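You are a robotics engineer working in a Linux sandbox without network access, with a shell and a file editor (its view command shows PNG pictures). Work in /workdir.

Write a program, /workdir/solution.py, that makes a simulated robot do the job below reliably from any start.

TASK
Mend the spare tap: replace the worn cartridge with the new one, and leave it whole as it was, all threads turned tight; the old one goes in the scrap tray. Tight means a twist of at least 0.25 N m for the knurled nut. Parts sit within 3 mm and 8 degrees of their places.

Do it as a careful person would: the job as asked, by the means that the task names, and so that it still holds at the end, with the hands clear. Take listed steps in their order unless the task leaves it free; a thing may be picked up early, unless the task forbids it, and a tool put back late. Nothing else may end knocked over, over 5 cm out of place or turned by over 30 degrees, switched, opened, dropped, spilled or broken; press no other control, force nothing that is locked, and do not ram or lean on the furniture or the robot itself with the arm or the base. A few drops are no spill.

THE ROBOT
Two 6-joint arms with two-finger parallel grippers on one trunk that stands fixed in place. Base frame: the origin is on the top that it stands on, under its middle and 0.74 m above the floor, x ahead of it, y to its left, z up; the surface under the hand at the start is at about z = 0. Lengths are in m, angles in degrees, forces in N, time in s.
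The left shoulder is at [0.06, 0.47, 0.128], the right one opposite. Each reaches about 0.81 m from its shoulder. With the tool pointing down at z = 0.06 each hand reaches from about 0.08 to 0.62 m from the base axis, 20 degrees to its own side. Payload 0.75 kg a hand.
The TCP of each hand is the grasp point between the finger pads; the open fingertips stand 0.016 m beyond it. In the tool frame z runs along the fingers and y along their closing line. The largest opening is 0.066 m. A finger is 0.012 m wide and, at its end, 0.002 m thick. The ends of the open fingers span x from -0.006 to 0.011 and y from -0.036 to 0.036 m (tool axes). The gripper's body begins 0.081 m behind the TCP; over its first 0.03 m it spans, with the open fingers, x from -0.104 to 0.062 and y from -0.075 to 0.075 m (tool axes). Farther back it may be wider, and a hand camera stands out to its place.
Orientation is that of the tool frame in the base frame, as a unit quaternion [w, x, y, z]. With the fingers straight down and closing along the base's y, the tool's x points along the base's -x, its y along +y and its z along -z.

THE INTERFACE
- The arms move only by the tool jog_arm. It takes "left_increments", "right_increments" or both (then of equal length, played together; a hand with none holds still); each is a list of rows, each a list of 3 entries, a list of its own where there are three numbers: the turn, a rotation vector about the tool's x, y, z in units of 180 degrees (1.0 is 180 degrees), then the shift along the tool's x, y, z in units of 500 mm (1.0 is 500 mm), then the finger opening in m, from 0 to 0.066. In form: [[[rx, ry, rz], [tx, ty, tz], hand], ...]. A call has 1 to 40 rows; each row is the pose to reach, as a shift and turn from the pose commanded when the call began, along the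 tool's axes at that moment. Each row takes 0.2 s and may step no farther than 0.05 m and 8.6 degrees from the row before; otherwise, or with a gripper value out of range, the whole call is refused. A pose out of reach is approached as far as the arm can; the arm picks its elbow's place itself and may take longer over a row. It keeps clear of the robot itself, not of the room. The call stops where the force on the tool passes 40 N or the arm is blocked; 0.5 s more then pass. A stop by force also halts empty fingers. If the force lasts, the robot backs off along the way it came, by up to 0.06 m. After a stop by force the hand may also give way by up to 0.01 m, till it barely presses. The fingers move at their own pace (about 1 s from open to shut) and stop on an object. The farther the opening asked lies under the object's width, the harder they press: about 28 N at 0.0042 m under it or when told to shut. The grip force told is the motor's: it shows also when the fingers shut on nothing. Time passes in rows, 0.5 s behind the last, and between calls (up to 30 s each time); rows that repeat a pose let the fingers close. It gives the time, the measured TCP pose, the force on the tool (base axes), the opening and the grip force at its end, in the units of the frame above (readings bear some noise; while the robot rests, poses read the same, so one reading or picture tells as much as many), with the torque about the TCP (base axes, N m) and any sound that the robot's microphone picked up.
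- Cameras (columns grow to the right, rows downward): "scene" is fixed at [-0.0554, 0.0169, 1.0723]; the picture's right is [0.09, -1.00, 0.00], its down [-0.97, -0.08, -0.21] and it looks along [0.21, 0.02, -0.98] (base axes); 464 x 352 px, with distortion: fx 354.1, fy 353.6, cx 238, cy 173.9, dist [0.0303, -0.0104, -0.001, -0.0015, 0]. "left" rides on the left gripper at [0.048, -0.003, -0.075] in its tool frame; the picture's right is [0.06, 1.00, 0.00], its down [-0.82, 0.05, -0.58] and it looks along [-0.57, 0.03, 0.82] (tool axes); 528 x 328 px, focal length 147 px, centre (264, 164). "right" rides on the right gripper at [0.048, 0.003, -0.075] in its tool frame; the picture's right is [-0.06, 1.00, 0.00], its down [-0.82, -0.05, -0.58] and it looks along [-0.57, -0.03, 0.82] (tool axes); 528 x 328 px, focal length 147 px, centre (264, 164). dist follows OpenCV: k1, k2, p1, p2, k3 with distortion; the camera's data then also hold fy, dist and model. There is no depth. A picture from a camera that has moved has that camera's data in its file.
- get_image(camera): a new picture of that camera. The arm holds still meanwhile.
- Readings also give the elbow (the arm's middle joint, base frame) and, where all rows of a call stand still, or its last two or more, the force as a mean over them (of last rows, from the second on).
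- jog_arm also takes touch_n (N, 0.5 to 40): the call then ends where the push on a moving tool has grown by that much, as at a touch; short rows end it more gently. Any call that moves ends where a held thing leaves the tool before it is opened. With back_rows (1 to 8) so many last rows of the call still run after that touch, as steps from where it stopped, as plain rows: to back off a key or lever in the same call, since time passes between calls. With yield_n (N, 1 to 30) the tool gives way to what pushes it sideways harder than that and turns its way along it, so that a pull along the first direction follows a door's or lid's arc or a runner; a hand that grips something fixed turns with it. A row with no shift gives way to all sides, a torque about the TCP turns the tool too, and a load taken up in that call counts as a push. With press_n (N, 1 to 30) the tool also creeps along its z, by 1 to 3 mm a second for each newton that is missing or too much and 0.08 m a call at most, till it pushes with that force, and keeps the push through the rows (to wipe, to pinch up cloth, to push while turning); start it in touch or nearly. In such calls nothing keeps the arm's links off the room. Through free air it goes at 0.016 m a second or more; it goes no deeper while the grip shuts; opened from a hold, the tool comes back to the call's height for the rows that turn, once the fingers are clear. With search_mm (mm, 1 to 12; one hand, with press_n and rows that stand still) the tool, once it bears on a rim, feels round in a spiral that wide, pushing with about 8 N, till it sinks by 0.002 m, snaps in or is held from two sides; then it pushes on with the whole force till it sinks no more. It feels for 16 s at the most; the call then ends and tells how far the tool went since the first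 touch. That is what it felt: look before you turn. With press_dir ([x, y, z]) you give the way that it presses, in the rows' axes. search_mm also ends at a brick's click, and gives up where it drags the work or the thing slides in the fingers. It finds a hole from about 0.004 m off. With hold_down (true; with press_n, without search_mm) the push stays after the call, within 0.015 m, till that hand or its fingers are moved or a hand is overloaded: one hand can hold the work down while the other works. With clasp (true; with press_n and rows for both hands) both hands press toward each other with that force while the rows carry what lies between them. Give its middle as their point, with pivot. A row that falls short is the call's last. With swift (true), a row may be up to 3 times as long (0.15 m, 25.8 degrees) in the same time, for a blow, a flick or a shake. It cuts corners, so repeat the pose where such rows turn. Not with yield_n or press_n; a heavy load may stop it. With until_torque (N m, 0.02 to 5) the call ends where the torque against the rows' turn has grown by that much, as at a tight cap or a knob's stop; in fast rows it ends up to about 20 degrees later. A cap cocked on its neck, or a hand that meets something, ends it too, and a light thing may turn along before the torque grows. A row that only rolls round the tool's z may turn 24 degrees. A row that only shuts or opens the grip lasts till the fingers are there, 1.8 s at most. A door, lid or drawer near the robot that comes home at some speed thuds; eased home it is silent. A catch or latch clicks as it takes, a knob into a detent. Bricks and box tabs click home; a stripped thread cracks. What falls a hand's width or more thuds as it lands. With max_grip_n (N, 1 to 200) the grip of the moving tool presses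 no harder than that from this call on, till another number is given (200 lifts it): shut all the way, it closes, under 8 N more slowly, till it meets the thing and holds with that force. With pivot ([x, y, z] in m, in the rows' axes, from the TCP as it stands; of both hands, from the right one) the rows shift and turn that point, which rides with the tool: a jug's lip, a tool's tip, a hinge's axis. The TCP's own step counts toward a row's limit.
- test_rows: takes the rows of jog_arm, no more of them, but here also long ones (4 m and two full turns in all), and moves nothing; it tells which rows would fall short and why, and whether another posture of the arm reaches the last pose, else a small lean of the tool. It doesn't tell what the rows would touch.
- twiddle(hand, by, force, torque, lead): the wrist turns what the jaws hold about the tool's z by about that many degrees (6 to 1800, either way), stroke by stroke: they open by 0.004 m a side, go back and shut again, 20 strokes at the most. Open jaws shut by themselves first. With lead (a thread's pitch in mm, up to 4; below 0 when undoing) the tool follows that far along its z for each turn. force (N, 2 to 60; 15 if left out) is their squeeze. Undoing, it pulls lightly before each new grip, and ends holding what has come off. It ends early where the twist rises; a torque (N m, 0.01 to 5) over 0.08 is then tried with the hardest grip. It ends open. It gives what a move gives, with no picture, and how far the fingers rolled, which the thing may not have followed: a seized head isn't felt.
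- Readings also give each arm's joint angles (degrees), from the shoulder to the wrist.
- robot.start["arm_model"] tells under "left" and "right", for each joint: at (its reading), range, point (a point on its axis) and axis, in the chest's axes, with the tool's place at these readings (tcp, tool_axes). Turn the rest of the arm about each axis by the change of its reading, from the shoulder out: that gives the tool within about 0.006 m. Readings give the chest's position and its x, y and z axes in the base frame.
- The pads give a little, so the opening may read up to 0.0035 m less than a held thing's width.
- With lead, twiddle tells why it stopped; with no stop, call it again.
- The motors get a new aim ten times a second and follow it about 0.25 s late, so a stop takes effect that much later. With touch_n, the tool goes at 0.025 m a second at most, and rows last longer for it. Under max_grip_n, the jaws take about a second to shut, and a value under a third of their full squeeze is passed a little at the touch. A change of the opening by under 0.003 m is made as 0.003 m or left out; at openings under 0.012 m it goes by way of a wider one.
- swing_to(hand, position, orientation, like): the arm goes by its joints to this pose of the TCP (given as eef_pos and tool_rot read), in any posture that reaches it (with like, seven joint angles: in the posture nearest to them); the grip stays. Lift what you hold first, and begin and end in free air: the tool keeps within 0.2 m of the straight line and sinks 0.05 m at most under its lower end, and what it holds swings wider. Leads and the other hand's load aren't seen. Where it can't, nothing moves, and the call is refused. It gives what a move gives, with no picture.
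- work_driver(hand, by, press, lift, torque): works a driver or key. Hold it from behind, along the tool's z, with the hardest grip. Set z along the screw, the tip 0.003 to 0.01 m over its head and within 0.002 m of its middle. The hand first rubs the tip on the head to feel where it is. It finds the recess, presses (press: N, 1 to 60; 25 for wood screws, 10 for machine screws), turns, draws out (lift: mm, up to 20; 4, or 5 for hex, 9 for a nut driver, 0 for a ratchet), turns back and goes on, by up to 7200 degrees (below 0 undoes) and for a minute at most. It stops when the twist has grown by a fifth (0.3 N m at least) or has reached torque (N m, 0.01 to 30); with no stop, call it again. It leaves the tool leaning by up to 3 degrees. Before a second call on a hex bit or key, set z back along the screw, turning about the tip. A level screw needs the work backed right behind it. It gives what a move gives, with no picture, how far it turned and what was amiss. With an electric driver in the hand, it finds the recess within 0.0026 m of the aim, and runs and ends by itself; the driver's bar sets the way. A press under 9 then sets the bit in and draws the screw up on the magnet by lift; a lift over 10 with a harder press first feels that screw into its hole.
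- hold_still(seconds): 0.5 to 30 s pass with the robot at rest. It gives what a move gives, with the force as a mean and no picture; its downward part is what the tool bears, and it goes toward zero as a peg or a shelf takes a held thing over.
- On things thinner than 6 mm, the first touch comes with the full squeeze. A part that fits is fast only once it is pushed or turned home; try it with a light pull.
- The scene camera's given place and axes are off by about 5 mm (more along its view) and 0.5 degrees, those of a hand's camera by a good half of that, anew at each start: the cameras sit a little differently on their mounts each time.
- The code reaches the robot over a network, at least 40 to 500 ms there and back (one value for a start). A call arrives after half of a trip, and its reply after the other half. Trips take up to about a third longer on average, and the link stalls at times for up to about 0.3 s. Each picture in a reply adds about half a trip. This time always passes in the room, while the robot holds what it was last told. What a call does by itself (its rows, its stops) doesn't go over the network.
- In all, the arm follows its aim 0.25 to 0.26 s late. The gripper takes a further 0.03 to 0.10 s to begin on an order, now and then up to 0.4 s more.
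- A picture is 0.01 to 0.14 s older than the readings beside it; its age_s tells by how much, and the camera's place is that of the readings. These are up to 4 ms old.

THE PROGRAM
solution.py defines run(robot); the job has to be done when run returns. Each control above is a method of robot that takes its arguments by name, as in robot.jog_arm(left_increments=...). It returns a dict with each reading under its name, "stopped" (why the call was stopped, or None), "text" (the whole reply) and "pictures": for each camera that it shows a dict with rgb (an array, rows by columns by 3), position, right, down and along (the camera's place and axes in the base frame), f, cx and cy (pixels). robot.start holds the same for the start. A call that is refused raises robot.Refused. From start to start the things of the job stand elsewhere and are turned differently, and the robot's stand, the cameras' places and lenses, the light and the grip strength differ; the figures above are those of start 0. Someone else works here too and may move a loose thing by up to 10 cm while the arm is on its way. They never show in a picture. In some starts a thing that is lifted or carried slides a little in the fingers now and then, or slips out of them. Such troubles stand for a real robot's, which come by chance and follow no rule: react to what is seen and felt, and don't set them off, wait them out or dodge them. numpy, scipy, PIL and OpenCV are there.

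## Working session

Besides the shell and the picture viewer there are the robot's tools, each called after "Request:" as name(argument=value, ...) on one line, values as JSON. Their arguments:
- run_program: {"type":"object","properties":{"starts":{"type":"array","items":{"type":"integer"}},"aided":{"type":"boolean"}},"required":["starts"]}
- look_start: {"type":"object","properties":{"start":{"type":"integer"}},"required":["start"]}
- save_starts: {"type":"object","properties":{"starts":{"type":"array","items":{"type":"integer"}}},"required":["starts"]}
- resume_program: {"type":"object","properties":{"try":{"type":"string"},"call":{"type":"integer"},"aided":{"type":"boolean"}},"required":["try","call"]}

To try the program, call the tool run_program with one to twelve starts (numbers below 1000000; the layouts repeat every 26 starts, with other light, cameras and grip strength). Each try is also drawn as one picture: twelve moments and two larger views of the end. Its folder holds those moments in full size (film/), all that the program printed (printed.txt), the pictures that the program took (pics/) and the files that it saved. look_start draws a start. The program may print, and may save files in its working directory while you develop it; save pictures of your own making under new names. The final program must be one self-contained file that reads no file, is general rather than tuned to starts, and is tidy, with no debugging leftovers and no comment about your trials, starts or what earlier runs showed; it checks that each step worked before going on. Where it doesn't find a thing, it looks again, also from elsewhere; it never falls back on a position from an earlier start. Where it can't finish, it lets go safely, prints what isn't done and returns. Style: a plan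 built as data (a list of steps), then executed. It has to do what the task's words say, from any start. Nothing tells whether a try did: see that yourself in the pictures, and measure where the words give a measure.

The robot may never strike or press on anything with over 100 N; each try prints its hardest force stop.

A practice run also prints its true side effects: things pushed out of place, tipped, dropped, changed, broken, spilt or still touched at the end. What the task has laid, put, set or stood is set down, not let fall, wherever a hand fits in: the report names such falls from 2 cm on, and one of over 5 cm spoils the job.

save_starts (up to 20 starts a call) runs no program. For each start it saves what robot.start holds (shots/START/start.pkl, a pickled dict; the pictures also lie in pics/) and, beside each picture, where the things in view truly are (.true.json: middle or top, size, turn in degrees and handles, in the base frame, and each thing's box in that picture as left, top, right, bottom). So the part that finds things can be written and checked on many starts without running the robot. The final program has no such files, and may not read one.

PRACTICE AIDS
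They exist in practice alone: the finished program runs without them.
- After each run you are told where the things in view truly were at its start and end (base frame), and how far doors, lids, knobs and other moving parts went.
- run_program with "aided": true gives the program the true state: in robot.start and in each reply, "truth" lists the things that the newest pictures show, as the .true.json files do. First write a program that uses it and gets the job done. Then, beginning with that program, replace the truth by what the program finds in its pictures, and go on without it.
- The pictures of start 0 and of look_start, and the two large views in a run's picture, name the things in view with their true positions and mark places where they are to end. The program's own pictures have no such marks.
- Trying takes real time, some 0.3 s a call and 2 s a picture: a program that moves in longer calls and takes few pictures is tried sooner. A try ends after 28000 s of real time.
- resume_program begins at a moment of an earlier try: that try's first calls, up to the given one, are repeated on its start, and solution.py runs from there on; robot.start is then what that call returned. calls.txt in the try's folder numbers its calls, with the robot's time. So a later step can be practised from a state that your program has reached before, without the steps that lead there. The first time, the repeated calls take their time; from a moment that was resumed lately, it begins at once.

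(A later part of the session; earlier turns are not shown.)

```bash
cd /workdir; cat src/d_arm.py src/e_grasps.py
```

```text
# ---------------------------------------------------------------- arms

OPEN = .066
TOUCH = 5.5  # N: more than the joints' friction shows
TUG = 11.
CRUISE = .24
APPROACH = .05  # from how far over a grasp the hand comes straight down
ELBOW_ROOM = .1  # how far the elbow may swing out behind the shoulder


class Arm:
    """One arm with its hand and camera.

    The hand truly leans against what the motors read, and the camera sits a little off its given
    place. Both are measured in pictures, and pose is the reading with that lean put right.
    """

    def __init__(self, robot, side):
        start = robot.start
        self.robot, self.side = robot, side
        self.outward = 1 if side == 'left' else -1
        model = start['arm_model'][side]
        self.shoulder = np.add(start['chest position'], model['point'][1])
        joints = [model['point'][k] for k in (1, 3, 5)] + [model['tcp']]
        self.lengths = np.linalg.norm(np.diff(joints, axis=0), axis=1)
        self.lean, self.leaning = np.eye(3), True
        self.opening = OPEN
        self.part = self.hold = self.span = None  # what it holds, that part's pose in the tool, and its width
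        self.ready = False  # whether that part is held as it is needed
        self.level = None  # the height at which this arm has felt the tap to stand
        self.note(start)
        view = View(start['pictures'][side])
        view.camera = self.given_mount = inverse(self.reading) @ view.camera
        model = fingers(self.width)
        found = view.fit(view.slide(np.eye(4), model, .007).pose, model, [.0025] * 3 + [.3] * 3,
                         view.camera[:3, 3], np.eye(4), (5, 3, 2, 1.5))
        self.mount = inverse(found.pose) @ self.given_mount

    def note(self, reply):
        w, x, y, z = reply[f'{self.side}_tool_rot']
        self.reading = pose(Rotation.from_quat([x, y, z, w]).as_matrix(), reply[f'{self.side}_eef_pos'])
        self.width = reply[f'{self.side}_width']
        self.force = np.array(reply[f'{self.side}_force'])
        self.twist = reply[f'{self.side}_ft_torque'][2]
        self.reply = reply

    @property
    def pose(self):
        return pose(self.lean @ self.reading[:3, :3], self.reading[:3, 3])

    @property
    def height(self):
        return self.reading[2, 3]

    def look(self):
        view = View(self.robot.get_image(camera=self.side)['pictures'][self.side])
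        self.reading = view.camera @ inverse(self.given_mount)
        view.camera = self.pose @ self.mount
        view.hide(self.pose, fingers(self.width))
        return view

    def rows(self, changes):
        return {f'{self.side}_increments': [[(turn_of(change) / 180).tolist(), (change[:3, 3] * 2).tolist(), self.opening]
                                            for change in changes]}

    def changes(self, targets):
        return [inverse(self.reading) @ pose(self.lean.T @ target[:3, :3], target[:3, 3]) for target in targets]

    def play(self, changes, **options):
        """Runs rows, given as changes of the tool frame; tells whether they were stopped."""
        self.note(self.robot.jog_arm(**self.rows(changes), **options))
        stopped = self.reply['stopped'] or ''
        if self.part and self.reply[f'{self.side}_grip_force'] < 5:
            self.note(self.robot.hold_still(seconds=1))
        if self.part and (self.width < self.span - .004 or 'left the tool' in stopped):
            slip, self.part = Slip(self.part, self.pose @ self.hold), None
            self.grip(OPEN)
            raise slip
        return bool(stopped)

    def joints(self, place):
        """Where the elbow and the wrist are with the tool at place."""
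        upper, fore, hand = self.lengths
        way = carried(place, -UP * hand) - self.shoulder
        span = np.linalg.norm(way)
        along = min((span ** 2 + upper ** 2 - fore ** 2) / (2 * span), upper)
        elbow = way * along / span + unit(UP - way * way[2] / span ** 2) * math.sqrt(upper ** 2 - along ** 2)
        return self.shoulder + elbow, self.shoulder + way

    def shortfall(self, place):
        """The level direction in which a pose has to give if it stretches or folds the arm too far; else None."""
        elbow, wrist = self.joints(place)
        out = unit((wrist - self.shoulder) * [1, 1, 0])
        if np.linalg.norm(wrist - self.shoulder) > sum(self.lengths[:2]) - .012:
            return -out
        if (self.shoulder - elbow) @ out > ELBOW_ROOM or unit(wrist - elbow) @ place[:3, 2] < -.5:
            return out
        return None

    def within(self, place):
        """The nearest pose to place that neither stretches nor folds the arm too far."""
        for _ in range(100):
            if (way := self.shortfall(place)) is None:
                break
            place = shift(*way * .005) @ place
        return place

    def hinge(self, place):
        """The axis round which the wrist is bent; its length is the sine of the bend."""
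        elbow, wrist = self.joints(place)
        return np.cross(unit(wrist - elbow), place[:3, 2])

    def rolled(self, place):
        return math.degrees(math.atan2(*self.hinge(place) @ place[:3, :2]))

    def reaches(self, place):
        """Whether a pose leaves all joints clear of their ends, and the wrist bent the usual way."""
        across = unit(np.cross(UP, self.joints(place)[1] - self.shoulder))
        return self.shortfall(place) is None and self.hinge(place) @ across > .2 and abs(self.rolled(place)) < 165

    def above(self, place):
        """Where the tool is clear of the table over place; a hand that cannot lean so up there is straightened."""
        high = raised(place, max(CRUISE, place[2, 3]))
        lean = lean_of(high @ turn((180, 0, 0)))
        for share in 0, .25, .5, .75, 1:
            tool = self.within(turn(lean * share, high[:3, 3]) @ high)
            if self.reaches(tool):
                break
        return tool

    def outlines(self, tool, *openings):
        """The points of the fingers, and those of the hand and forearm, on the way down to this pose."""
        hover = shift(z=APPROACH) @ tool
        top = self.above(hover)
        way = [tool, shift(z=APPROACH / 2) @ tool] + [between(hover, top, share) for share in (0, .2, .4, .6, .8)]
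        tips = np.vstack([PAD] + [blades(opening) for opening in openings])
        forearms = np.array([np.linspace(*self.joints(place), 12) for place in way])
        return (np.vstack([carried(place, tips) for place in way]),
                np.vstack([carried(place, HAND) for place in way]
                          + [(forearms[..., None, :] + circle(.035, -.035)[::8]).reshape(-1, 3)]))

    def move(self, *waypoints, pace=.03, **options):
        """Goes straight from waypoint to waypoint, by at most pace a row."""
        targets = [self.pose]
        for waypoint in waypoints:
            start = targets[-1]
            change = inverse(start) @ waypoint
            count = math.ceil(max(np.linalg.norm(change[:3, 3]) / pace, np.linalg.norm(turn_of(change)) / 8, 1))
            targets += [between(start, waypoint, (row + 1) / count) for row in range(count)]
        changes = [np.eye(4)] + self.changes(targets[1:])
        return any(self.play([inverse(changes[first]) @ change for change in changes[first + 1:first + 41]], **options)
                   for first in range(0, len(changes) - 1, 40))

    def travel(self, target, wary=False):
        """Goes over everything on the table and comes down to target; the joints' slack is then taken up."""
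        first, last = self.above(self.pose), self.above(shift(z=.012) @ target)
        middle = min((between(first, last, .5) @ turn(UP * roll) for roll in (0, 180)),
                     key=lambda place: abs(self.rolled(first) + self.rolled(last) - 2 * self.rolled(place)))
        way = [first, self.within(middle), last]
        if apart(self.pose, target) < .04 and np.linalg.norm(turn_of(target @ inverse(self.pose))) < 30:
            way = [shift(z=max(self.height - target[2, 3], .012)) @ target]
        stopped = self.move(*way) or self.move(target, **({'touch_n': 12} if wary else {}))
        miss = inverse(target) @ self.pose
        if stopped or np.linalg.norm(miss[:3, 3]) > .025 or np.linalg.norm(turn_of(miss)) > 9:
            raise Trouble(f'the {self.side} arm did not get to where it was sent')

    def grip(self, opening):
        self.opening = opening
        self.play([np.eye(4)])

    def lower(self, target, feel=0., play=.05):
        """Sinks to target, or by up to feel beyond it; tells whether something held the tool up.

        The last stretch is steered from the wrist, whose joints have the least slack, by at most play.
        """
        steered = np.zeros(3)
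        while (left := self.height - target[2, 3] + feel) > .001:
            now = self.pose
            miss, roll = (target - now)[:3, 3] * [.7, .7, 0], turn_of(target @ inverse(now)) * .7
            miss = np.clip(steered + miss, -play, play) - steered
            steered += miss
            if left > .02 + feel and play > .01:
                aim = shift(*miss - UP * min((left - feel) / 3, .012)) @ turn(roll, now[:3, 3]) @ now
            else:
                swing = np.degrees(np.cross(now[:3, 2], miss) / self.lengths[2])
                aim = (shift(z=-np.clip(left / 2, .0015, .003)) @ turn(swing, carried(now, -UP * self.lengths[2]))
                       @ turn(UP * roll[2] * (play > .01), now[:3, 3]) @ now)
            if self.move(aim) or self.force[2] > TOUCH:
                return True
        return False

    def rise(self, height, clear=.02):
        """Goes straight up to a height, steering till it has risen by clear; tells whether it came free."""
        start = self.pose
        for _ in range(8):
            if self.height < start[2, 3] + clear:
                self.move(shift(*(start - self.pose)[:2, 3] * .7, .007) @ self.pose)
                if self.force[2] < -TUG:
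                    return False
        return not self.move(raised(start, height), pace=.012)

    def ease(self):
        """Takes the push off the tool."""
        for _ in range(8):
            if self.force[2] > TOUCH:
                self.move(shift(z=np.clip(self.force[2] / 6000, .0015, .004)) @ self.pose)

    def press(self, force, **options):
        """Pushes straight down."""
        self.play([np.eye(4)] * 3, press_n=force, press_dir=(-self.pose[2, :3]).tolist(), **options)

    def roll(self, degrees, advance=0., pace=8., **options):
        """Rolls the tool about its own axis, and shifts it along that axis."""
        count = max(math.ceil(abs(degrees) / pace), 1)
        return self.play([shift(z=advance * share) @ turn(UP * degrees * share)
                          for share in np.arange(1, count + 1) / count], **options)

    def wind(self, angle):
        """Rolls the wrist to this angle from the middle of its range."""
        self.roll(angle - self.rolled(self.reading), pace=23.)

    def straighten(self, place):
        """Takes the hand's lean from a thing that must stand upright; gives that thing's pose put right."""
        correction = turn(lean_of(place), self.reading[:3, 3])
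        self.lean = correction[:3, :3] @ self.lean
        self.leaning = np.linalg.norm(lean_of(place)) > 1.5
        return correction @ place



# ---------------------------------------------------------------- grasps
# The fingers' closing line stays level. A hand that leans one way to take a part and the other way to set
# it down gives it a quarter turn: so a part that has fallen over is stood up again.

READY, UPRIGHT, ON_SIDE, OVERTURNED = range(4)  # how far a grasp gets a part; ready: held as it is needed
PITCHES = 0, -20, 20, -35, 40, 50
PITCH_RANGE = -35, 55  # beyond these the hand would meet the table

Grasp = namedtuple('Grasp', 'stage yaw pitch')
Righting = namedtuple('Righting', 'stage pitch lacking')


def holding(point, yaw=0., pitch=0.):
    """The tool's pose with its pads on a point."""
    return shift(*point) @ pointing_down(yaw, pitch) @ shift(*-PAD)


def opening_for(width):
    return min(width + .02, OPEN)


def is_lying(place):
    return 45 < tilt_of(place) < 155


def rests_alike(first, second):
    return first[:3, 2] @ second[:3, 2] > .7


def is_low(part, place):
    """Whether a part is taken with the fingertips on the ground."""
    return part.height < .05 and tilt_of(place) < 45


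def grip_for(part, grasp):
    return part.grip if grasp.stage == READY else part.waist


def tool_for(part, place, grasp):
    """The tool's pose for a grasp. Its yaw counts from a lying part's axis, or from a lever or rib."""
    facing = heading(place[:3, 2]) if is_lying(place) else heading(place[:3, 0]) * part.keyed
    if is_low(part, place):
        point = middle_of(part, place) + UP * (TIPS - PAD[2] - part.height / 2)
    else:
        point = carried(place, UP * grip_for(part, grasp).height)
    return holding(point, facing + grasp.yaw, grasp.pitch)


def righting(part, hold):
    """How a held part is best set down: how it then rests, the hand's pitch, and how far it has to tip by itself."""
    tilt = math.degrees(math.atan2(-hold[0, 2], -hold[2, 2]))
    ways = []
    for stage, goal in (UPRIGHT, 0), (ON_SIDE, 90), (ON_SIDE, -90), (OVERTURNED, 180):
        wanted = wrapped(tilt - goal)
        pitch = np.clip(wanted, *PITCH_RANGE)
        if abs(wanted - pitch) < (42 if part is HANDLE and stage == UPRIGHT else 21):
            ways.append(Righting(stage, pitch, wanted - pitch))
    return min(ways, key=lambda way: (way.stage * (part is not WORN), abs(way.pitch + way.lacking)))


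def grasps(part, place, usual):
    """The grasps for a resting part, each with its cost; usual is the yaw and pitch that it needs at the tap."""
    tilt = tilt_of(place)
    yaws = (0, 180) if is_lying(place) else range(-180, 180, 15)
    if part is HANDLE and not is_lying(place):
        yaws = (90, -90) if tilt > 90 else (0, 30, -30, 150, -150, 180)
    options = []
    for yaw in yaws:
        for pitch in {*PITCHES, usual[1]}:
            hold = inverse(tool_for(part, place, Grasp(UPRIGHT, yaw, pitch))) @ place
            stage, _, lacking = righting(part, hold)
            if part is HANDLE and tilt > 45 and hold[2, 2] < -.2:  # a finger would come down on the lever
                continue
            if part is WORN or tilt < 10 and pitch == usual[1] and (yaw == usual[0] or not part.keyed):
                stage = READY
            options.append((70 * stage + abs(lacking) + abs(pitch) / 3 + abs(yaw) / 15, Grasp(stage, yaw, pitch)))
    return sorted(options)


def placings(part, hold):
    """The ways to set a held part on the origin: its pose as it leaves the fingers, and at rest."""
    stage, pitch, lacking = righting(part, hold)
    turned = pose(hold[:3, :3])
    first = -heading((pointing_down(0, pitch) @ turned)[:3, 0]) if stage == UPRIGHT and part.keyed else 0
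    for yaw in sorted(range(-180, 180, 30), key=abs):
        yield [laid(part, pointing_down(first + yaw, lean) @ turned, np.zeros(3)) for lean in (pitch, pitch + lacking)]
```

```bash
cd /workdir; sed -n 1,380p src/f_job.py
```

```text
# ---------------------------------------------------------------- the job

Mark = namedtuple('Mark', 'name tint size height yaws least')
PLATE = Mark('tap', (5, 0, 0, 0, -1.1), (.12, .15), .015, range(-42, 43, 6), .15)
SCRAP = Mark('scrap tray', (0, 5, 0, 0, -.5), (.13, .11), .015, range(-45, 46, 15), .3)
FRESH = Mark('new cartridge', (5, 0, 0, 0, -1.5), (.03, .03), .02, [0], .15)
Sight = namedtuple('Sight', 'arm view relief fits')
HOVER = .228
LIKELY, SURE, CERTAIN = .25, .4, .52  # shares of a model's edges that are found in the picture
TIGHT = .46  # N m: the twist asked for, the wrist's own friction and a margin
STROKE = 300
THREAD = 900  # a nut that stops after less of a turn is not down on the cartridge
NUDGES = .0015 * np.array([(0, 0), (1, 0), (-1, 0), (0, 1), (0, -1)])
OUTLOOKS = {(x, y): shift(ahead, y, .27) @ pointing_down(0, pitch)  # by the spot that each shows best
            for y in (-.3, -.1, .1, .3) for x, ahead, pitch in ((.34, .36, 0), (.22, .3, -14), (.1, .22, -28))}
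TILES = TABLE[8:170:17, 30:380:17].reshape(-1, 3)
TILE = TABLE[:17:2, :17:2].reshape(-1, 3) - TABLE[8, 8] + UP * .01


class Job:
    """What is known of the tap and the loose things, and the steps of the repair."""

    def __init__(self, robot):
        self.left, self.right = Arm(robot, 'left'), Arm(robot, 'right')
        self.refusal = robot.Refused
        self.main = self.right  # the arm that works on the tap
        self.eye = None  # the arm that has last measured it
        self.mounted = [WORN] + STACK
        self.tap = self.leaflet = None
        self.bare = np.zeros(TABLE.shape[:2], bool)
        self.before = {}  # the picture from each outlook before the work began
        self.places = {}  # the last known pose of each loose part
        self.resting = set()  # those that should still rest as they were left
        self.failures = []  # the tool's poses in the grasps that have failed since the last good one
        self.turned = 0

    # -------------------------------------------- the room

    @property
    def holder(self):
        return next((arm for arm in (self.left, self.right) if arm.part), None)

    def other(self, arm):
        return self.left if arm is self.right else self.right

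    def nearer(self, place):
        return self.left if place[1, 3] > 0 else self.right

    def clear(self, arm):
        """Takes a hand out of the way."""
        home = shift(.3, .39 * arm.outward, .28) @ pointing_down()
        if np.linalg.norm((home - arm.pose)[:3, 3]) > .03:
            arm.travel(home)

    def things(self, but=None):
        """The poses and solids of all that is known to stand on the table."""
        loose = [(place, PARTS[name].solids) for name, place in self.places.items() if not but or name != but.name]
        return [(np.eye(4), TRUNK), (self.tap, tap_model(self.mounted)), (self.leaflet, LEAFLET)] + loose

    def floor(self, point, doubt=0.):
        """The heights that the ground may have round a point: the table's, or that of the tap's plate."""
        plate = BODY[0].corners.max(0)
        outside = (abs(carried(inverse(self.tap), point)[:2]) - plate[:2]).max()
        return [.002] * int(outside >= -doubt) + [plate[2]] * int(outside < doubt)

    def leave(self, part, place):
        self.places[part.name] = place
        self.resting.add(part.name)

    def failed_at(self, place):
        return [tool for tool in self.failures if apart(tool, place) < .035]

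    def stretch(self, arm, yaw=None):
        """The hand's yaw against the tap, and how far it has to swing its fingers ahead to reach over it."""
        yaw = heading(self.tap[:3, 3] - arm.shoulder) - yaw_of(self.tap) if yaw is None else yaw
        for pitch in range(0, 55, 5):
            if arm.shortfall(raised(self.tap @ pointing_down(yaw, pitch), CRUISE + .01)) is None:
                return yaw, pitch
        raise Trouble(f'the tap is out of the {arm.side} arm\'s reach')

    def approach(self, arm, part):
        """The hand's yaw and pitch at the tap for a part."""
        return self.stretch(arm, -90) if part is NEW else self.stretch(arm) if part is WORN else (0, 0)

    # -------------------------------------------- looking at the tap and the table

    def look(self, arm, fresh=False):
        """Takes a picture; a part in the fingers is measured in it, and then left out."""
        view = arm.look()
        if arm.part:
            found = fit_held(view, arm.pose, arm.hold, arm.part, fresh)
            if found.support > LIKELY:
                arm.hold = found.pose
            view.hide(arm.pose @ arm.hold, arm.part.solids)
        return view

    def look_from(self, arm, x, y, z, pitch=0.):
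        self.clear(self.other(arm))
        arm.travel(arm.within(shift(x, y, z) @ pointing_down(0, pitch)))
        return self.look(arm)

    def sightings(self, mark, outlooks):
        """Looks for a patch of colour from one outlook after the other."""
        for arm, x, y in outlooks:
            view = self.look_from(arm, x, y, .27, -8)
            if mark is not PLATE:
                view.hide(self.tap, [Solid('plate', box((-.08, .08), (-.095, .095), (0, .02)))] + BODY[1:])
            found = view.patch(mark.tint, mark.size, mark.height, mark.yaws)
            if found.support > mark.least:
                yield found.pose

    def find_tap(self):
        outlooks = [(self.right, .28, -.12), (self.left, .28, .12), (self.right, .2, -.22), (self.left, .36, .16)]
        for guess in self.sightings(PLATE, outlooks):
            arm = self.nearer(guess)
            view = self.look_from(arm, *guess[:2, 3], .25)
            found = fit_tap(view, guess, self.mounted, .05, np.arange(-48, 49, 6) - yaw_of(guess))
            if found.support > SURE:
                self.tap = arm.straighten(found.pose)
                self.main = self.nearer(self.tap)
                return
        raise Trouble('the tap is not to be seen')

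    def over_tap(self, arm, yaw=0., pitch=0.):
        """Brings a hand to where its camera shows the whole tap."""
        self.clear(self.other(arm))
        hover = arm.within(raised(self.tap @ turn(UP * yaw) @ shift(-.004 * pitch) @ pointing_down(0, pitch), HOVER))
        change = inverse(hover) @ arm.pose
        if np.linalg.norm(change[:3, 3]) > .008 or np.linalg.norm(turn_of(change)) > 2:
            arm.travel(hover)

    def see_tap(self, arm, yaw=0., pitch=0.):
        """Measures the tap, and the hand's lean by it; gives the picture."""
        reaches = iter([.012, .03, .12])
        reach = next(reaches)
        for _ in range(6):
            self.over_tap(arm, yaw, pitch)
            view = self.look(arm)
            guess, rise = (self.tap, .004) if arm.level is None else (raised(self.tap, arm.level), .0002)
            leans = (-5, 0, 5) if arm.leaning else (0,)
            found = best(fit_tap(view, turn((x, y, 0), arm.pose[:3, 3]) @ guess, self.mounted, reach,
                                 range(-30, 31, 6) if reach > .1 else (0,), rise) for x in leans for y in leans)
            if found.support < CERTAIN:
                reach = next(reaches, reach)
                continue
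            before, self.tap = self.tap, arm.straighten(found.pose)
            view.camera, self.eye = arm.pose @ arm.mount, arm
            if abs(self.tap[1, 3]) > .04:
                self.main = self.nearer(self.tap)
            if apart(before, self.tap) < .012 and not arm.leaning:
                return view
            reach = .012
        raise Trouble('the tap does not look as it should')

    def find_leaflet(self):
        for ahead, pitch in (.02, 25), (.05, 15), (-.02, 35):
            view = self.look_from(self.main, self.tap[0, 3] + ahead, self.tap[1, 3], .26, pitch)
            view.hide(self.tap, tap_model(self.mounted))
            support, self.leaflet = fit_leaflet(view, self.tap)
            if support > SURE:
                return
        raise Trouble('the leaflet is not to be seen')

    def map_table(self, arm=None, outlooks=((.24, .25, -8), (.35, .29, 0))):
        arm = arm or self.main
        for x, y, pitch in outlooks:
            view = self.look_from(arm, x, y * arm.outward, .28, pitch)
            view.hide(self.tap, tap_model(self.mounted))
            self.bare |= view.wood()

    def survey(self, outlook, but=None):
        """The picture from an outlook, with the joints always set alike, and without the known things."""
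        place = OUTLOOKS[outlook]
        arm = self.nearer(place)
        self.clear(self.other(arm))
        arm.opening = OPEN
        arm.travel(pose(arm.lean @ place[:3, :3], place[:3, 3]))
        view = arm.look()
        self.leave_out(view, but)
        return view

    def note_table(self):
        arm = self.other(self.main)
        self.see_tap(arm, *self.stretch(arm))
        for outlook in sorted(OUTLOOKS, key=lambda outlook: outlook[1] * self.main.outward):
            self.before[outlook] = self.survey(outlook)
        self.see_tap(self.main)

    def find_tray(self):
        arm = self.right
        for tray in self.sightings(SCRAP, [(arm, .21, -.24), (arm, .28, -.3), (arm, .26, -.14)]):
            return tray
        raise Trouble('the scrap tray is not to be seen')

    def find_new(self):
        arm = self.left
        for guess in self.sightings(FRESH, [(arm, .22, .2), (arm, .2, .12), (arm, .24, .3)]):
            if sight := self.find_loose(arm, NEW, guess):
                self.leave(NEW, sight.fits[0].pose)
                return
        raise Trouble('the new cartridge is not to be seen')

    # -------------------------------------------- looking for a part

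    def leave_out(self, view, part):
        """Leaves all known things but this part out of a picture; gives their relief as the picture places them."""
        things = []
        for place, solids in self.things(part):
            found = view.slide(place, solids, .015)
            things.append((found.pose if found.support > SURE else place, solids))
        for place, solids in things:
            view.hide(place, [solid for solid in solids if solid.name != 'plate'])
        return Relief(things, self.bare | view.wood())

    def look_closely(self, arm, point, yaw=None):
        """Takes a picture of a point of the ground from as near as the hand gets; the tap is to hide nothing of it."""
        self.clear(self.other(arm))
        relief = Relief(self.things(), self.bare)
        to_tap, outward = self.tap[:3, 3] - point, heading(point - arm.shoulder)
        if yaw is None:
            yaw = heading(to_tap) if np.linalg.norm(to_tap) < .12 else 0
        tools = [shift(*point) @ pointing_down(*angles) @ shift(z=-distance) for distance in (.12, .15, .18, .21)
                 for angles in ((yaw, 0), (yaw, 20), (outward, 20), (outward, 40), (outward, -20))]
        free = (tool for tool in tools if arm.reaches(tool) and not relief.tightness(*arm.outlines(tool, OPEN)))
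        arm.opening = OPEN
        arm.travel(next(free, arm.above(tools[0])))
        return arm.look()

    def find_loose(self, arm, part, guess, changes=None):
        """Looks whether a part is near a place, and how it may rest there; gives None if it is not.

        What it seems to be has to show in a picture of the table's changes too, if there is one.
        """
        def support(fit):
            if changes:
                return (fit.support + fit_loose(changes, fit.pose, part, .025).support) / 2
            return fit.support - .2 * (part.name in self.resting and not rests_alike(fit.pose, guess))

        middle = middle_of(part, guess)
        spots = [np.array([*middle[:2], height]) for height in self.floor(middle, .02)]
        view = self.look_closely(arm, spots[0])
        relief = self.leave_out(view, part)
        fits = ranked(Fit(support(fit), fit.pose) for fit in likely_poses(view, spots, part, .03)[:8])
        return Sight(arm, view, relief, fits[:5]) if fits[0].support > SURE else None

    def clues(self, part):
        """Where a part seems to be, each place with the picture of the table's changes that shows it; the near first."""
        last = self.places[part.name][:2, 3]
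        doubtful = []
        for outlook in sorted(OUTLOOKS, key=lambda outlook: math.dist(outlook, last)):
            view = self.survey(outlook, part)
            view.keep_changes(self.before[outlook])
            tiles = [tile for tile in TILES if math.dist(tile[:2], outlook) < .2 and len(view.tints(tile + TILE)) > 5]
            spots = [tile + UP * height for tile in tiles for height in self.floor(tile, .03)]
            fits = likely_poses(view, spots, part, .027)[:5]
            yield from ((place, view) for support, place in fits if support > CERTAIN)
            doubtful += [Fit(support, (place, view)) for support, place in fits if .33 < support <= CERTAIN]
        yield from (clue for _, clue in ranked(doubtful)[:8])

    def find_on_tap(self, arm, part):
        """The pose of a part that has fallen on to the tap, or None."""
        if len(self.failed_at(self.tap)) > 2:
            return None
        self.over_tap(arm, *self.approach(arm, part))
        view = arm.look()
        found = fit_hanging(view, self.tap @ shift(z=part.seat), part)
        there = found.support > CERTAIN and (part is not WASHER or has_washer(view, found.pose))
        return found.pose if there else None

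    def find_rib(self, sight):
        """The pose of the standing new cartridge by its rib, which is looked for from several sides; or None."""
        view, place = sight.view, sight.fits[0].pose
        for yaw in -30, -120, 60, None:
            rib = rib_of(view, place)
            if rib.support > .1:
                return rib.pose
            if yaw is not None:
                view = self.look_closely(sight.arm, place[:3, 3], yaw)
                place = fit_loose(view, place, NEW, .012).pose
        return None

    # -------------------------------------------- taking

    def take(self, arm, part, place, tool, grip, feel=0.):
        """Comes down on a part and grips it; with feel, the fingertips first find what it stands on."""
        self.failures.append(tool)
        if arm.lower(tool, feel):
            if arm.height > tool[2, 3] + .005 + feel / 3:
                arm.rise(arm.height + .05)
                raise Trouble(f'the fingers met something on their way to the {part.name}')
            place = shift(z=arm.height - tool[2, 3]) @ place
            arm.ease()
        opening = arm.opening
        arm.grip(0.)
        if abs(arm.width - grip.width + .001) > .002:
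            arm.grip(max(opening_for(arm.width), opening))
            arm.rise(arm.height + .05)
            raise Trouble(f'the fingers did not get the {part.name}')
        arm.part, arm.hold, arm.span = part, inverse(arm.pose) @ place, arm.width
        arm.hold[1, 3] -= carried(arm.hold, UP * grip.height)[1]
        self.places.pop(part.name, None)
        self.failures.clear()
        self.look(arm, True)
        return place

    def pull(self, arm, part, place, feel=0.):
        """Lifts a part off the tap; gives where it was found."""
        yaw, pitch = self.approach(arm, part)
        tool = holding(carried(place, UP * part.grip.height), yaw_of(place if part.keyed else self.tap) + yaw, pitch)
        arm.opening = .037 if feel else opening_for(part.grip.width)
        if apart(tool, arm.pose) > .015:
            arm.travel(raised(tool, max(HOVER, tool[2, 3] + .03)))
        place = self.take(arm, part, place, tool, part.grip, feel)
        arm.ready = part is WORN or tilt_of(place) < 8 and not (part.keyed and place[2, 3] > part.seat + .01)
        if self.mounted and self.mounted[-1].name == part.name:
            self.mounted.pop()
        if not arm.rise(HOVER + .01, part.entry):
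            arm.lower(tool, .005)
            self.release(arm)
            self.mounted.append(PARTS[part.name])
            raise Trouble(f'the {part.name} does not come off')
        return place

    def feasible(self, arm, part, place, relief, stage=OVERTURNED):
        """The grasps up to this stage that an arm can make: the cost of each, how tight it is, and the tool's pose."""
        for cost, grasp in grasps(part, place, self.approach(arm, part) if part is NEW else (0, 0)):
            tool, width = tool_for(part, place, grasp), grip_for(part, grasp).width
            if grasp.stage <= stage and arm.reaches(tool) and arm.reaches(shift(z=APPROACH) @ tool):
                tightness = relief.tightness(*arm.outlines(tool, width, opening_for(width)))
                if tightness < len(Relief.MARGINS):
                    yield cost, tightness, grasp, tool

    def choose(self, sight, part, place, least):
        """The best grasp from the least stage on, and how tight it is. The fingers want even ground to come down on."""
        arm, view = sight.arm, copy.deepcopy(sight.view)
        view.hide(place, part.solids)
        lowest = carried(place, corners_of(part.solids))[:, 2].min()
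        half = part.waist.width / 2
        landing = box(np.linspace(-.012, .012, 7), np.outer([-1, 1], half + np.arange(.004, .026, .003)).flat, [0])
        around = view.tints(np.vstack([circle(half + gap, lowest) for gap in (.008, .016, .024)])
                            + middle_of(part, place) * [1, 1, 0])
        options = []
        for cost, tightness, grasp, tool in self.feasible(arm, part, place, sight.relief):
            tints = view.tints(carried(standing([*carried(tool, PAD)[:2], lowest], heading(tool[:3, 1]) + 90), landing))
            clutter = np.sum(~alike(tints - np.median(around, 0))) / len(landing) if len(around) else 0
            failed = sum(np.linalg.norm(turn_of(inverse(tool) @ other)) < 25 for other in self.failed_at(tool))
            cost += (0, 10, 40, 150)[tightness] + 400 * max(clutter - .06, 0) * (tool[2, 3] < lowest + .045) + 40 * failed
            if grasp.stage >= least:
                options.append((cost, grasp, tightness))
        if not options:
            self.failures.append(place)
            raise Trouble(f'there is no way to take the {part.name}')
        return min(options)[1:]

    def pick(self, sight, part):
        """Takes a loose part. A second look, from over the grasp, settles how it rests."""
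        arm = sight.arm
        for looks in 1, 2, 3:
            place, least = sight.fits[0].pose, READY
            self.places[part.name] = place
            if part is NEW and tilt_of(place) < 10:
                rib = self.find_rib(sight)
                place, least = (place, UPRIGHT) if rib is None else (rib, READY)
            grasp, tightness = self.choose(sight, part, place, least)
            tool, grip = tool_for(part, place, grasp), grip_for(part, grasp)
            arm.opening = opening_for(grip.width)
            top = carried(place, corners_of(part.solids))[:, 2].max()
            arm.travel(raised(tool, top + .044), tightness > 0)
            view = arm.look()
            relief = self.leave_out(view, part)
            again = [fit_loose(view, fit.pose, part, .01) for fit in sight.fits]
            fits = [Fit((looks * old.support + new.support) / (looks + 1), new.pose) for old, new in zip(sight.fits, again)]
            sight = Sight(arm, view, relief, ranked(fits))
            if sight.fits[0] is fits[0]:
                break
        if sight.fits[0] is not fits[0] or again[0].support < SURE:
            self.failures += [tool] * 2
            raise Trouble(f'the {part.name} is not as it seemed')
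        yaw = yaw_of(place if part is NEW else fits[0].pose) if part.keyed else grasp.yaw
```

```bash
cd /workdir; sed -n 380,720p src/f_job.py
```

```text
        yaw = yaw_of(place if part is NEW else fits[0].pose) if part.keyed else grasp.yaw
        place = self.grounded(view, part, fits[0].pose, yaw) if tilt_of(place) < 10 else fits[0].pose
        self.take(arm, part, place, tool_for(part, place, grasp), grip, .02 * is_low(part, place))
        arm.ready = grasp.stage == READY
        arm.move(shift(z=APPROACH) @ arm.pose, pace=.012)

    def grounded(self, view, part, place, yaw):
        """The pose of a standing part. The ground tells its height better than a picture; a tall one may be in a tray."""
        rise = min((height - place[2, 3] for height in self.floor(place[:3, 3], .01)), key=abs)
        rise = rise if is_low(part, place) else max(rise + .003, 0)
        return standing(along_sight(view, place, rise * (abs(rise) < .012))[:3, 3], yaw)

    def hand_for(self, arm, part, place):
        """This arm, unless only the other one could take a part there."""
        relief = Relief(self.things(part), self.bare)
        return next((hand for hand in (arm, self.other(arm)) if any(self.feasible(hand, part, place, relief))), arm)

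    def fetch(self, arm, part):
        """Takes a loose part in some way: from where it was left, from elsewhere on the table, or from the tap."""
        if part.name in self.resting:
            last = self.places[part.name]
            sight = self.find_loose(self.hand_for(arm, part, last), part, last)
            self.resting.remove(part.name)
            if sight and sight.fits[0].support > CERTAIN and rests_alike(sight.fits[0].pose, last):
                return self.pick(sight, part)
        seen = []
        for guess, changes in self.clues(part):
            if len(self.failed_at(guess)) < 4 and all(apart(guess, place) > .025 for place in seen):
                seen.append(guess)
                if sight := self.find_loose(self.hand_for(arm, part, guess), part, guess, changes):
                    return self.pick(sight, part)
        if (place := self.find_on_tap(arm, part)) is None:
            self.failures.clear()
            raise Trouble(f'the {part.name} is not to be seen')
        return self.pull(arm, part, place)

    def obtain(self, arm, part):
        """Gets a loose part into this hand as it is needed; till then it is set down and taken anew."""
        for _ in range(8):
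            if arm.part and arm.ready:
                return
            if self.holder:
                self.park(arm)
            if arm.leaning or arm is not self.eye:
                self.see_tap(arm, *self.approach(arm, part))
            self.fetch(arm, part)
        raise Trouble(f'the {part.name} cannot be taken as it has to be held')

    # -------------------------------------------- setting down

    def release(self, arm, height=HOVER):
        arm.ease()
        part, arm.part = arm.part, None
        top = carried(arm.pose @ arm.hold, corners_of(part.solids))[:, 2].max()
        arm.grip(opening_for(arm.span + .001))
        if part is HANDLE and tilt_of(arm.pose @ arm.hold) > 20:  # a finger is beside or under the lever
            arm.move(arm.pose @ shift(z=-.04), pace=.004)
        arm.rise(max(height, arm.height + .02), top + TIPS - arm.height)

    def set_down(self, arm, place, rest):
        """Sets the held part at place, by touch; there it is to tip into the pose rest."""
        part, target = arm.part, place @ inverse(arm.hold)
        arm.travel(shift(z=APPROACH) @ target)
        self.look(arm)
        target = raised(target, max((place @ inverse(arm.hold))[2, 3], TIPS))
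        if not arm.lower(target, .02) or arm.height > target[2, 3] + .012:
            arm.rise(arm.height + APPROACH, 0)
            self.bare &= np.linalg.norm((TABLE - place[:3, 3])[..., :2], axis=-1) > .025
            raise Trouble(f'the {part.name} does not come to rest where it should')
        self.leave(part, shift(*(arm.pose @ arm.hold - place)[:2, 3]) @ rest)
        self.release(arm, max(arm.height + APPROACH, part.height + .04))

    def can_set(self, arm, place, relief, tightness):
        tool = place @ inverse(arm.hold)
        return (arm.reaches(tool) and arm.reaches(shift(z=APPROACH) @ tool)
                and relief.tightness(*arm.outlines(tool, opening_for(arm.span))) <= tightness)

    def parking(self, arm, taker):
        """Where to set the held part, near the tap, so that taker can take it and get it further; or None."""
        part, relief = arm.part, Relief(self.things(), self.bare)
        stage = righting(part, arm.hold).stage - (taker is arm)
        out, offset = np.linalg.norm((TABLE - arm.shoulder)[..., :2], axis=-1), TABLE - self.tap[:3, 3]
        away = np.linalg.norm(offset, axis=-1)
        handy = (out > .25) & (out < (.5 if taker is arm else .6)) & (TABLE[..., 0] < .46) & (abs(TABLE[..., 1]) < .43)
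        handy &= (away > .135) & (relief.room > max(part.waist.width, .03) / 2) & (np.indices(away.shape) % 2 == 0).all(0)
        cramped, behind = np.clip(part.waist.width / 2 + .03 - relief.room, 0, None), np.clip(-.03 - offset[..., 0], 0, None)
        spots = TABLE[handy][np.argsort((away + 8 * cramped + 2 * behind)[handy])]
        for tightness, gap in enumerate((.008, .004, 0)):
            for place, rest in placings(part, arm.hold):
                tips = carried(place @ inverse(arm.hold), blades(opening_for(arm.span)))
                outline = np.vstack([carried(rest, corners_of(part.solids)), tips[tips[:, 2] < .04]])
                for spot in spots:
                    there = shift(*spot)
                    if (relief.room[shadow(outline + spot) > 0].min() > gap and self.can_set(arm, there @ place, relief, tightness)
                            and any(way[1] <= tightness for way in self.feasible(taker, part, there @ rest, relief, stage))):
                        return there @ place, there @ rest
        return None

    def park(self, taker):
        """Sets what is held on a free spot of the table."""
        arm = self.holder
        for outlooks in (), ((.24, .25, -8), (.35, .29, 0)), ((.3, .15, 0), (.3, .4, 0)):
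            self.map_table(arm, outlooks)
            if placing := self.parking(arm, taker):
                return self.set_down(arm, *placing)
        raise Trouble(f'there is no room for the {arm.part.name}')

    # -------------------------------------------- taking apart

    def get(self, arm, part):
        """Takes the topmost part from the tap, or from where it has fallen."""
        if part.name in self.places:
            self.fetch(arm, part)
        elif not self.holder:
            self.see_tap(arm, *self.approach(arm, part))
            seat = self.mounted[-1].seat
            place = self.pull(arm, part, self.tap @ shift(z=seat), .006 if part is RING else 0.)
            if part is RING:
                arm.level = place[2, 3] - seat

    def take_off(self, part):
        if self.mounted[-1] is NUT is part:
            self.undo_nut()
        self.get(self.main, part)
        self.park(self.main)

    def around_nut(self, arm):
        self.see_tap(arm)
        arm.opening = OPEN
        if arm.lower(self.tap @ shift(z=NUT.seat + .013 + PAD[2]) @ pointing_down()):
            arm.rise(HOVER)
            raise Trouble('the fingers met something on their way to the nut')

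    def grip_nut(self, arm, angle):
        """Takes a new grip on the nut, with the wrist wound to this angle."""
        if arm.opening < OPEN:
            arm.grip(OPEN)
        arm.wind(angle)
        arm.grip(0.)
        if abs(arm.width - NUT.grip.width + .001) > .003:
            self.leave_nut(arm)
            raise Trouble('the fingers did not get the nut')

    def leave_nut(self, arm):
        arm.grip(OPEN)
        arm.wind(0)
        arm.rise(HOVER)

    def undo_nut(self):
        arm = self.main
        self.around_nut(arm)
        for _ in range(5):
            self.grip_nut(arm, STROKE / 2)
            arm.roll(-STROKE, -PITCH * STROKE / 360)
        self.leave_nut(arm)
        self.mounted[-1], self.turned = LOOSE_NUT, 0

    def scrap(self):
        arm = self.right
        tray = self.find_tray()
        self.get(arm, WORN)
        self.obtain(arm, WORN)
        relief, outward = Relief(self.things(), self.bare), unit((tray[:3, 3] - arm.shoulder) * [1, 1, 0])
        ways = [shift(*tray[:2, 3] + outward[:2] * further, .004) @ turn(UP * heading(outward)) @ place
                for place, _ in placings(WORN, arm.hold) for further in (0, .012, .024)]
        place = min(ways, key=lambda way: sum(not self.can_set(arm, way, relief, tightness) for tightness in range(3)))
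        self.set_down(arm, place, place)
        tray, sight = self.find_tray(), self.find_loose(arm, WORN, self.places[WORN.name])
        if not sight or np.linalg.norm((middle_of(WORN, sight.fits[0].pose) - tray[:3, 3])[:2]) > .045:
            raise Trouble('the worn cartridge is not in the scrap tray')
        self.leave(WORN, sight.fits[0].pose)

    # -------------------------------------------- rebuilding

    def seated(self, arm, part, stretched):
        """Measures the held part and the tap under it; gives the tool's pose with that part on its seat."""
        view, model, top = self.look(arm), tap_model(self.mounted), carried(self.tap, UP * .14)
        rise = .004 if arm.level is None else .0004
        if stretched:
            found = fit_tap(view, self.tap, self.mounted, .012, rise=rise)
        else:
            found = view.fit(view.slide(self.tap, model, .006).pose, model, [.003, .003, rise / 4, .5, .5, 1], top)
        if found.support < SURE:
            arm.rise(HOVER, 0)
            self.see_tap(arm, *self.approach(arm, part))
            raise Trouble('the tap is not where it was')
        self.tap = shift(*carried(found.pose, UP * .14) - top) @ self.tap
        return self.tap @ shift(z=part.seat) @ inverse(arm.hold)

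    def aim(self, arm, part):
        """Brings the held part over the tap, looking on the way down. A stretched arm's lean is measured anew."""
        stretched = self.approach(arm, part)[1] > 12
        arm.travel(raised(self.tap @ inverse(arm.hold), CRUISE if part is NEW else HOVER))
        target = self.seated(arm, part, stretched)
        if stretched or arm.lower(shift(z=part.entry + .01) @ target):
            return target
        return self.seated(arm, part, False)

    def seat(self, arm, part, target):
        """Feels the held part down to its seat; tells whether it got there."""
        def home():
            return arm.height < target[2, 3] + part.slack

        if not arm.lower(shift(z=part.entry) @ target):
            arm.lower(target, .007, .002)
        if not home() and part in (NEW, LOOSE_NUT, HANDLE) and arm.height < target[2, 3] + part.entry + .008:
            arm.press(8., search_mm=6 if part is NEW else 4)
            for yaw in (4, -8, 12, -16, 8) if part.keyed else ():
                if not home():
                    arm.ease()
                    arm.move(turn(UP * yaw, (arm.pose @ arm.hold)[:3, 3]) @ arm.pose)
                    arm.lower(target, .007, 0.)
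        return home() and apart(arm.pose, target) < .009

    def put_on(self, part):
        arm = self.left if part is NEW else self.main
        if self.mounted[-1:] != [part]:
            self.obtain(arm, part)
            for nudge in NUDGES:
                if self.seat(arm, part, self.aim(arm, part) @ shift(*nudge * (2 if part is NEW else 1))):
                    break
                arm.rise(HOVER, part.entry / 2)
            else:
                self.park(arm)
                self.resting.discard(part.name)
                raise Trouble(f'the {part.name} does not go on')
            self.mounted.append(part)
            self.release(arm)
        if not self.is_seated(arm, part):
            self.places[self.mounted.pop().name] = self.tap
            raise Trouble(f'the {part.name} is not on its seat')

    def is_seated(self, arm, part):
        """Looks whether the topmost part is on its seat."""
        try:
            view = self.see_tap(arm, *self.approach(arm, part))
        except Trouble:
            return False
        seat, model = self.tap @ shift(z=part.seat), only(tap_model(self.mounted), part.solids[0].name)
        if part is WASHER:
            return has_washer(view, seat)
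        found = view.fit(self.tap, model, [.0007] * 3 + [.1, .1, 3], carried(self.tap, UP * .15), reaches=(2, 1.5))
        return found.support > SURE and (part is not HANDLE or lever_is_right(view, seat))

    def do_up_nut(self):
        arm = self.main
        self.around_nut(arm)
        for _ in range(9):
            self.grip_nut(arm, -STROKE / 2)
            start = arm.rolled(arm.reading)
            snug = arm.roll(STROKE, PITCH * STROKE / 360, until_torque=.12)
            self.turned += arm.rolled(arm.reading) - start
            if snug and self.tighten(arm, TIGHT if self.turned > THREAD else TIGHT / 2):
                break
        else:
            self.leave_nut(arm)
            raise Trouble('the knurled nut does not get tight')
        self.leave_nut(arm)
        if self.turned <= THREAD:
            self.undo_nut()
            raise Trouble('the knurled nut has jammed on its thread')
        self.mounted[-1] = NUT

    def tighten(self, arm, twist):
        """Turns the nut on by small steps; tells whether the twist got there."""
        self.grip_nut(arm, -60)
        for _ in range(25):
            arm.play([turn(UP * 3)] * 2)
            if arm.twist > twist:
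                return True
        return False

    def snap_dome(self):
        arm = self.main
        arm.grip(.03)
        self.see_tap(arm)
        heard = ''
        if arm.lower(self.tap @ shift(z=DOME.seat + DOME.height + TIPS) @ pointing_down() @ shift(-PAD[0]), .006):
            for force in 15, 20, 25, 30, 30:
                if 'snap' not in heard:
                    arm.press(force)
                    heard += arm.reply['text']
        arm.ease()
        arm.rise(HOVER)
        if 'snap' not in heard:
            raise Trouble('the dome cover does not snap home')

    # -------------------------------------------- going through the plan

    def attempt(self, step):
        """Carries out a step, anew after each mishap; tells whether it is done."""
        for _ in range(12):
            try:
                step.action(self, *step.arguments)
                return True
            except (Trouble, self.refusal, ValueError, IndexError) as trouble:
                print(f'{step.words}: {trouble}')
                if isinstance(trouble, Slip):
                    self.places[trouble.part.name] = trouble.place
        return False

    def stand_back(self):
        """Puts down what is still held and takes both hands clear."""
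        self.attempt(Step('put down what is held', lambda job: job.holder and job.park(job.holder)))
        for arm in self.left, self.right:
            self.attempt(Step('stand back', Job.clear, [arm]))


Step = namedtuple('Step', 'words action arguments', defaults=((),))
PLAN = [Step('find the tap', Job.find_tap),
        Step('find the leaflet', Job.find_leaflet),
        Step('note how the table looks', Job.note_table),
        Step('look for room on the table', Job.map_table),
        Step('take off the mixer handle', Job.take_off, [HANDLE]),
        Step('take off the dome cover', Job.take_off, [DOME]),
        Step('take off the limiter ring', Job.take_off, [RING]),
        Step('undo the knurled nut', Job.undo_nut),
        Step('take off the knurled nut', Job.take_off, [NUT]),
        Step('take off the thrust washer', Job.take_off, [WASHER]),
        Step('find the new cartridge', Job.find_new),
        Step('put the worn cartridge in the scrap tray', Job.scrap),
        Step('put in the new cartridge', Job.put_on, [NEW]),
        Step('put on the thrust washer', Job.put_on, [WASHER]),
        Step('put on the knurled nut', Job.put_on, [LOOSE_NUT]),
        Step('turn the knurled nut tight', Job.do_up_nut),
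        Step('put on the limiter ring', Job.put_on, [RING]),
        Step('put on the dome cover', Job.put_on, [DOME]),
        Step('push the dome cover home', Job.snap_dome),
        Step('put on the mixer handle', Job.put_on, [HANDLE])]


def run(robot):
    job = Job(robot)
    left = list(PLAN)
    while left and job.attempt(left[0]):
        left.pop(0)
    job.stand_back()
    print('Not done: ' + '; '.join(step.words for step in left) if left else 'The tap is mended.')
```

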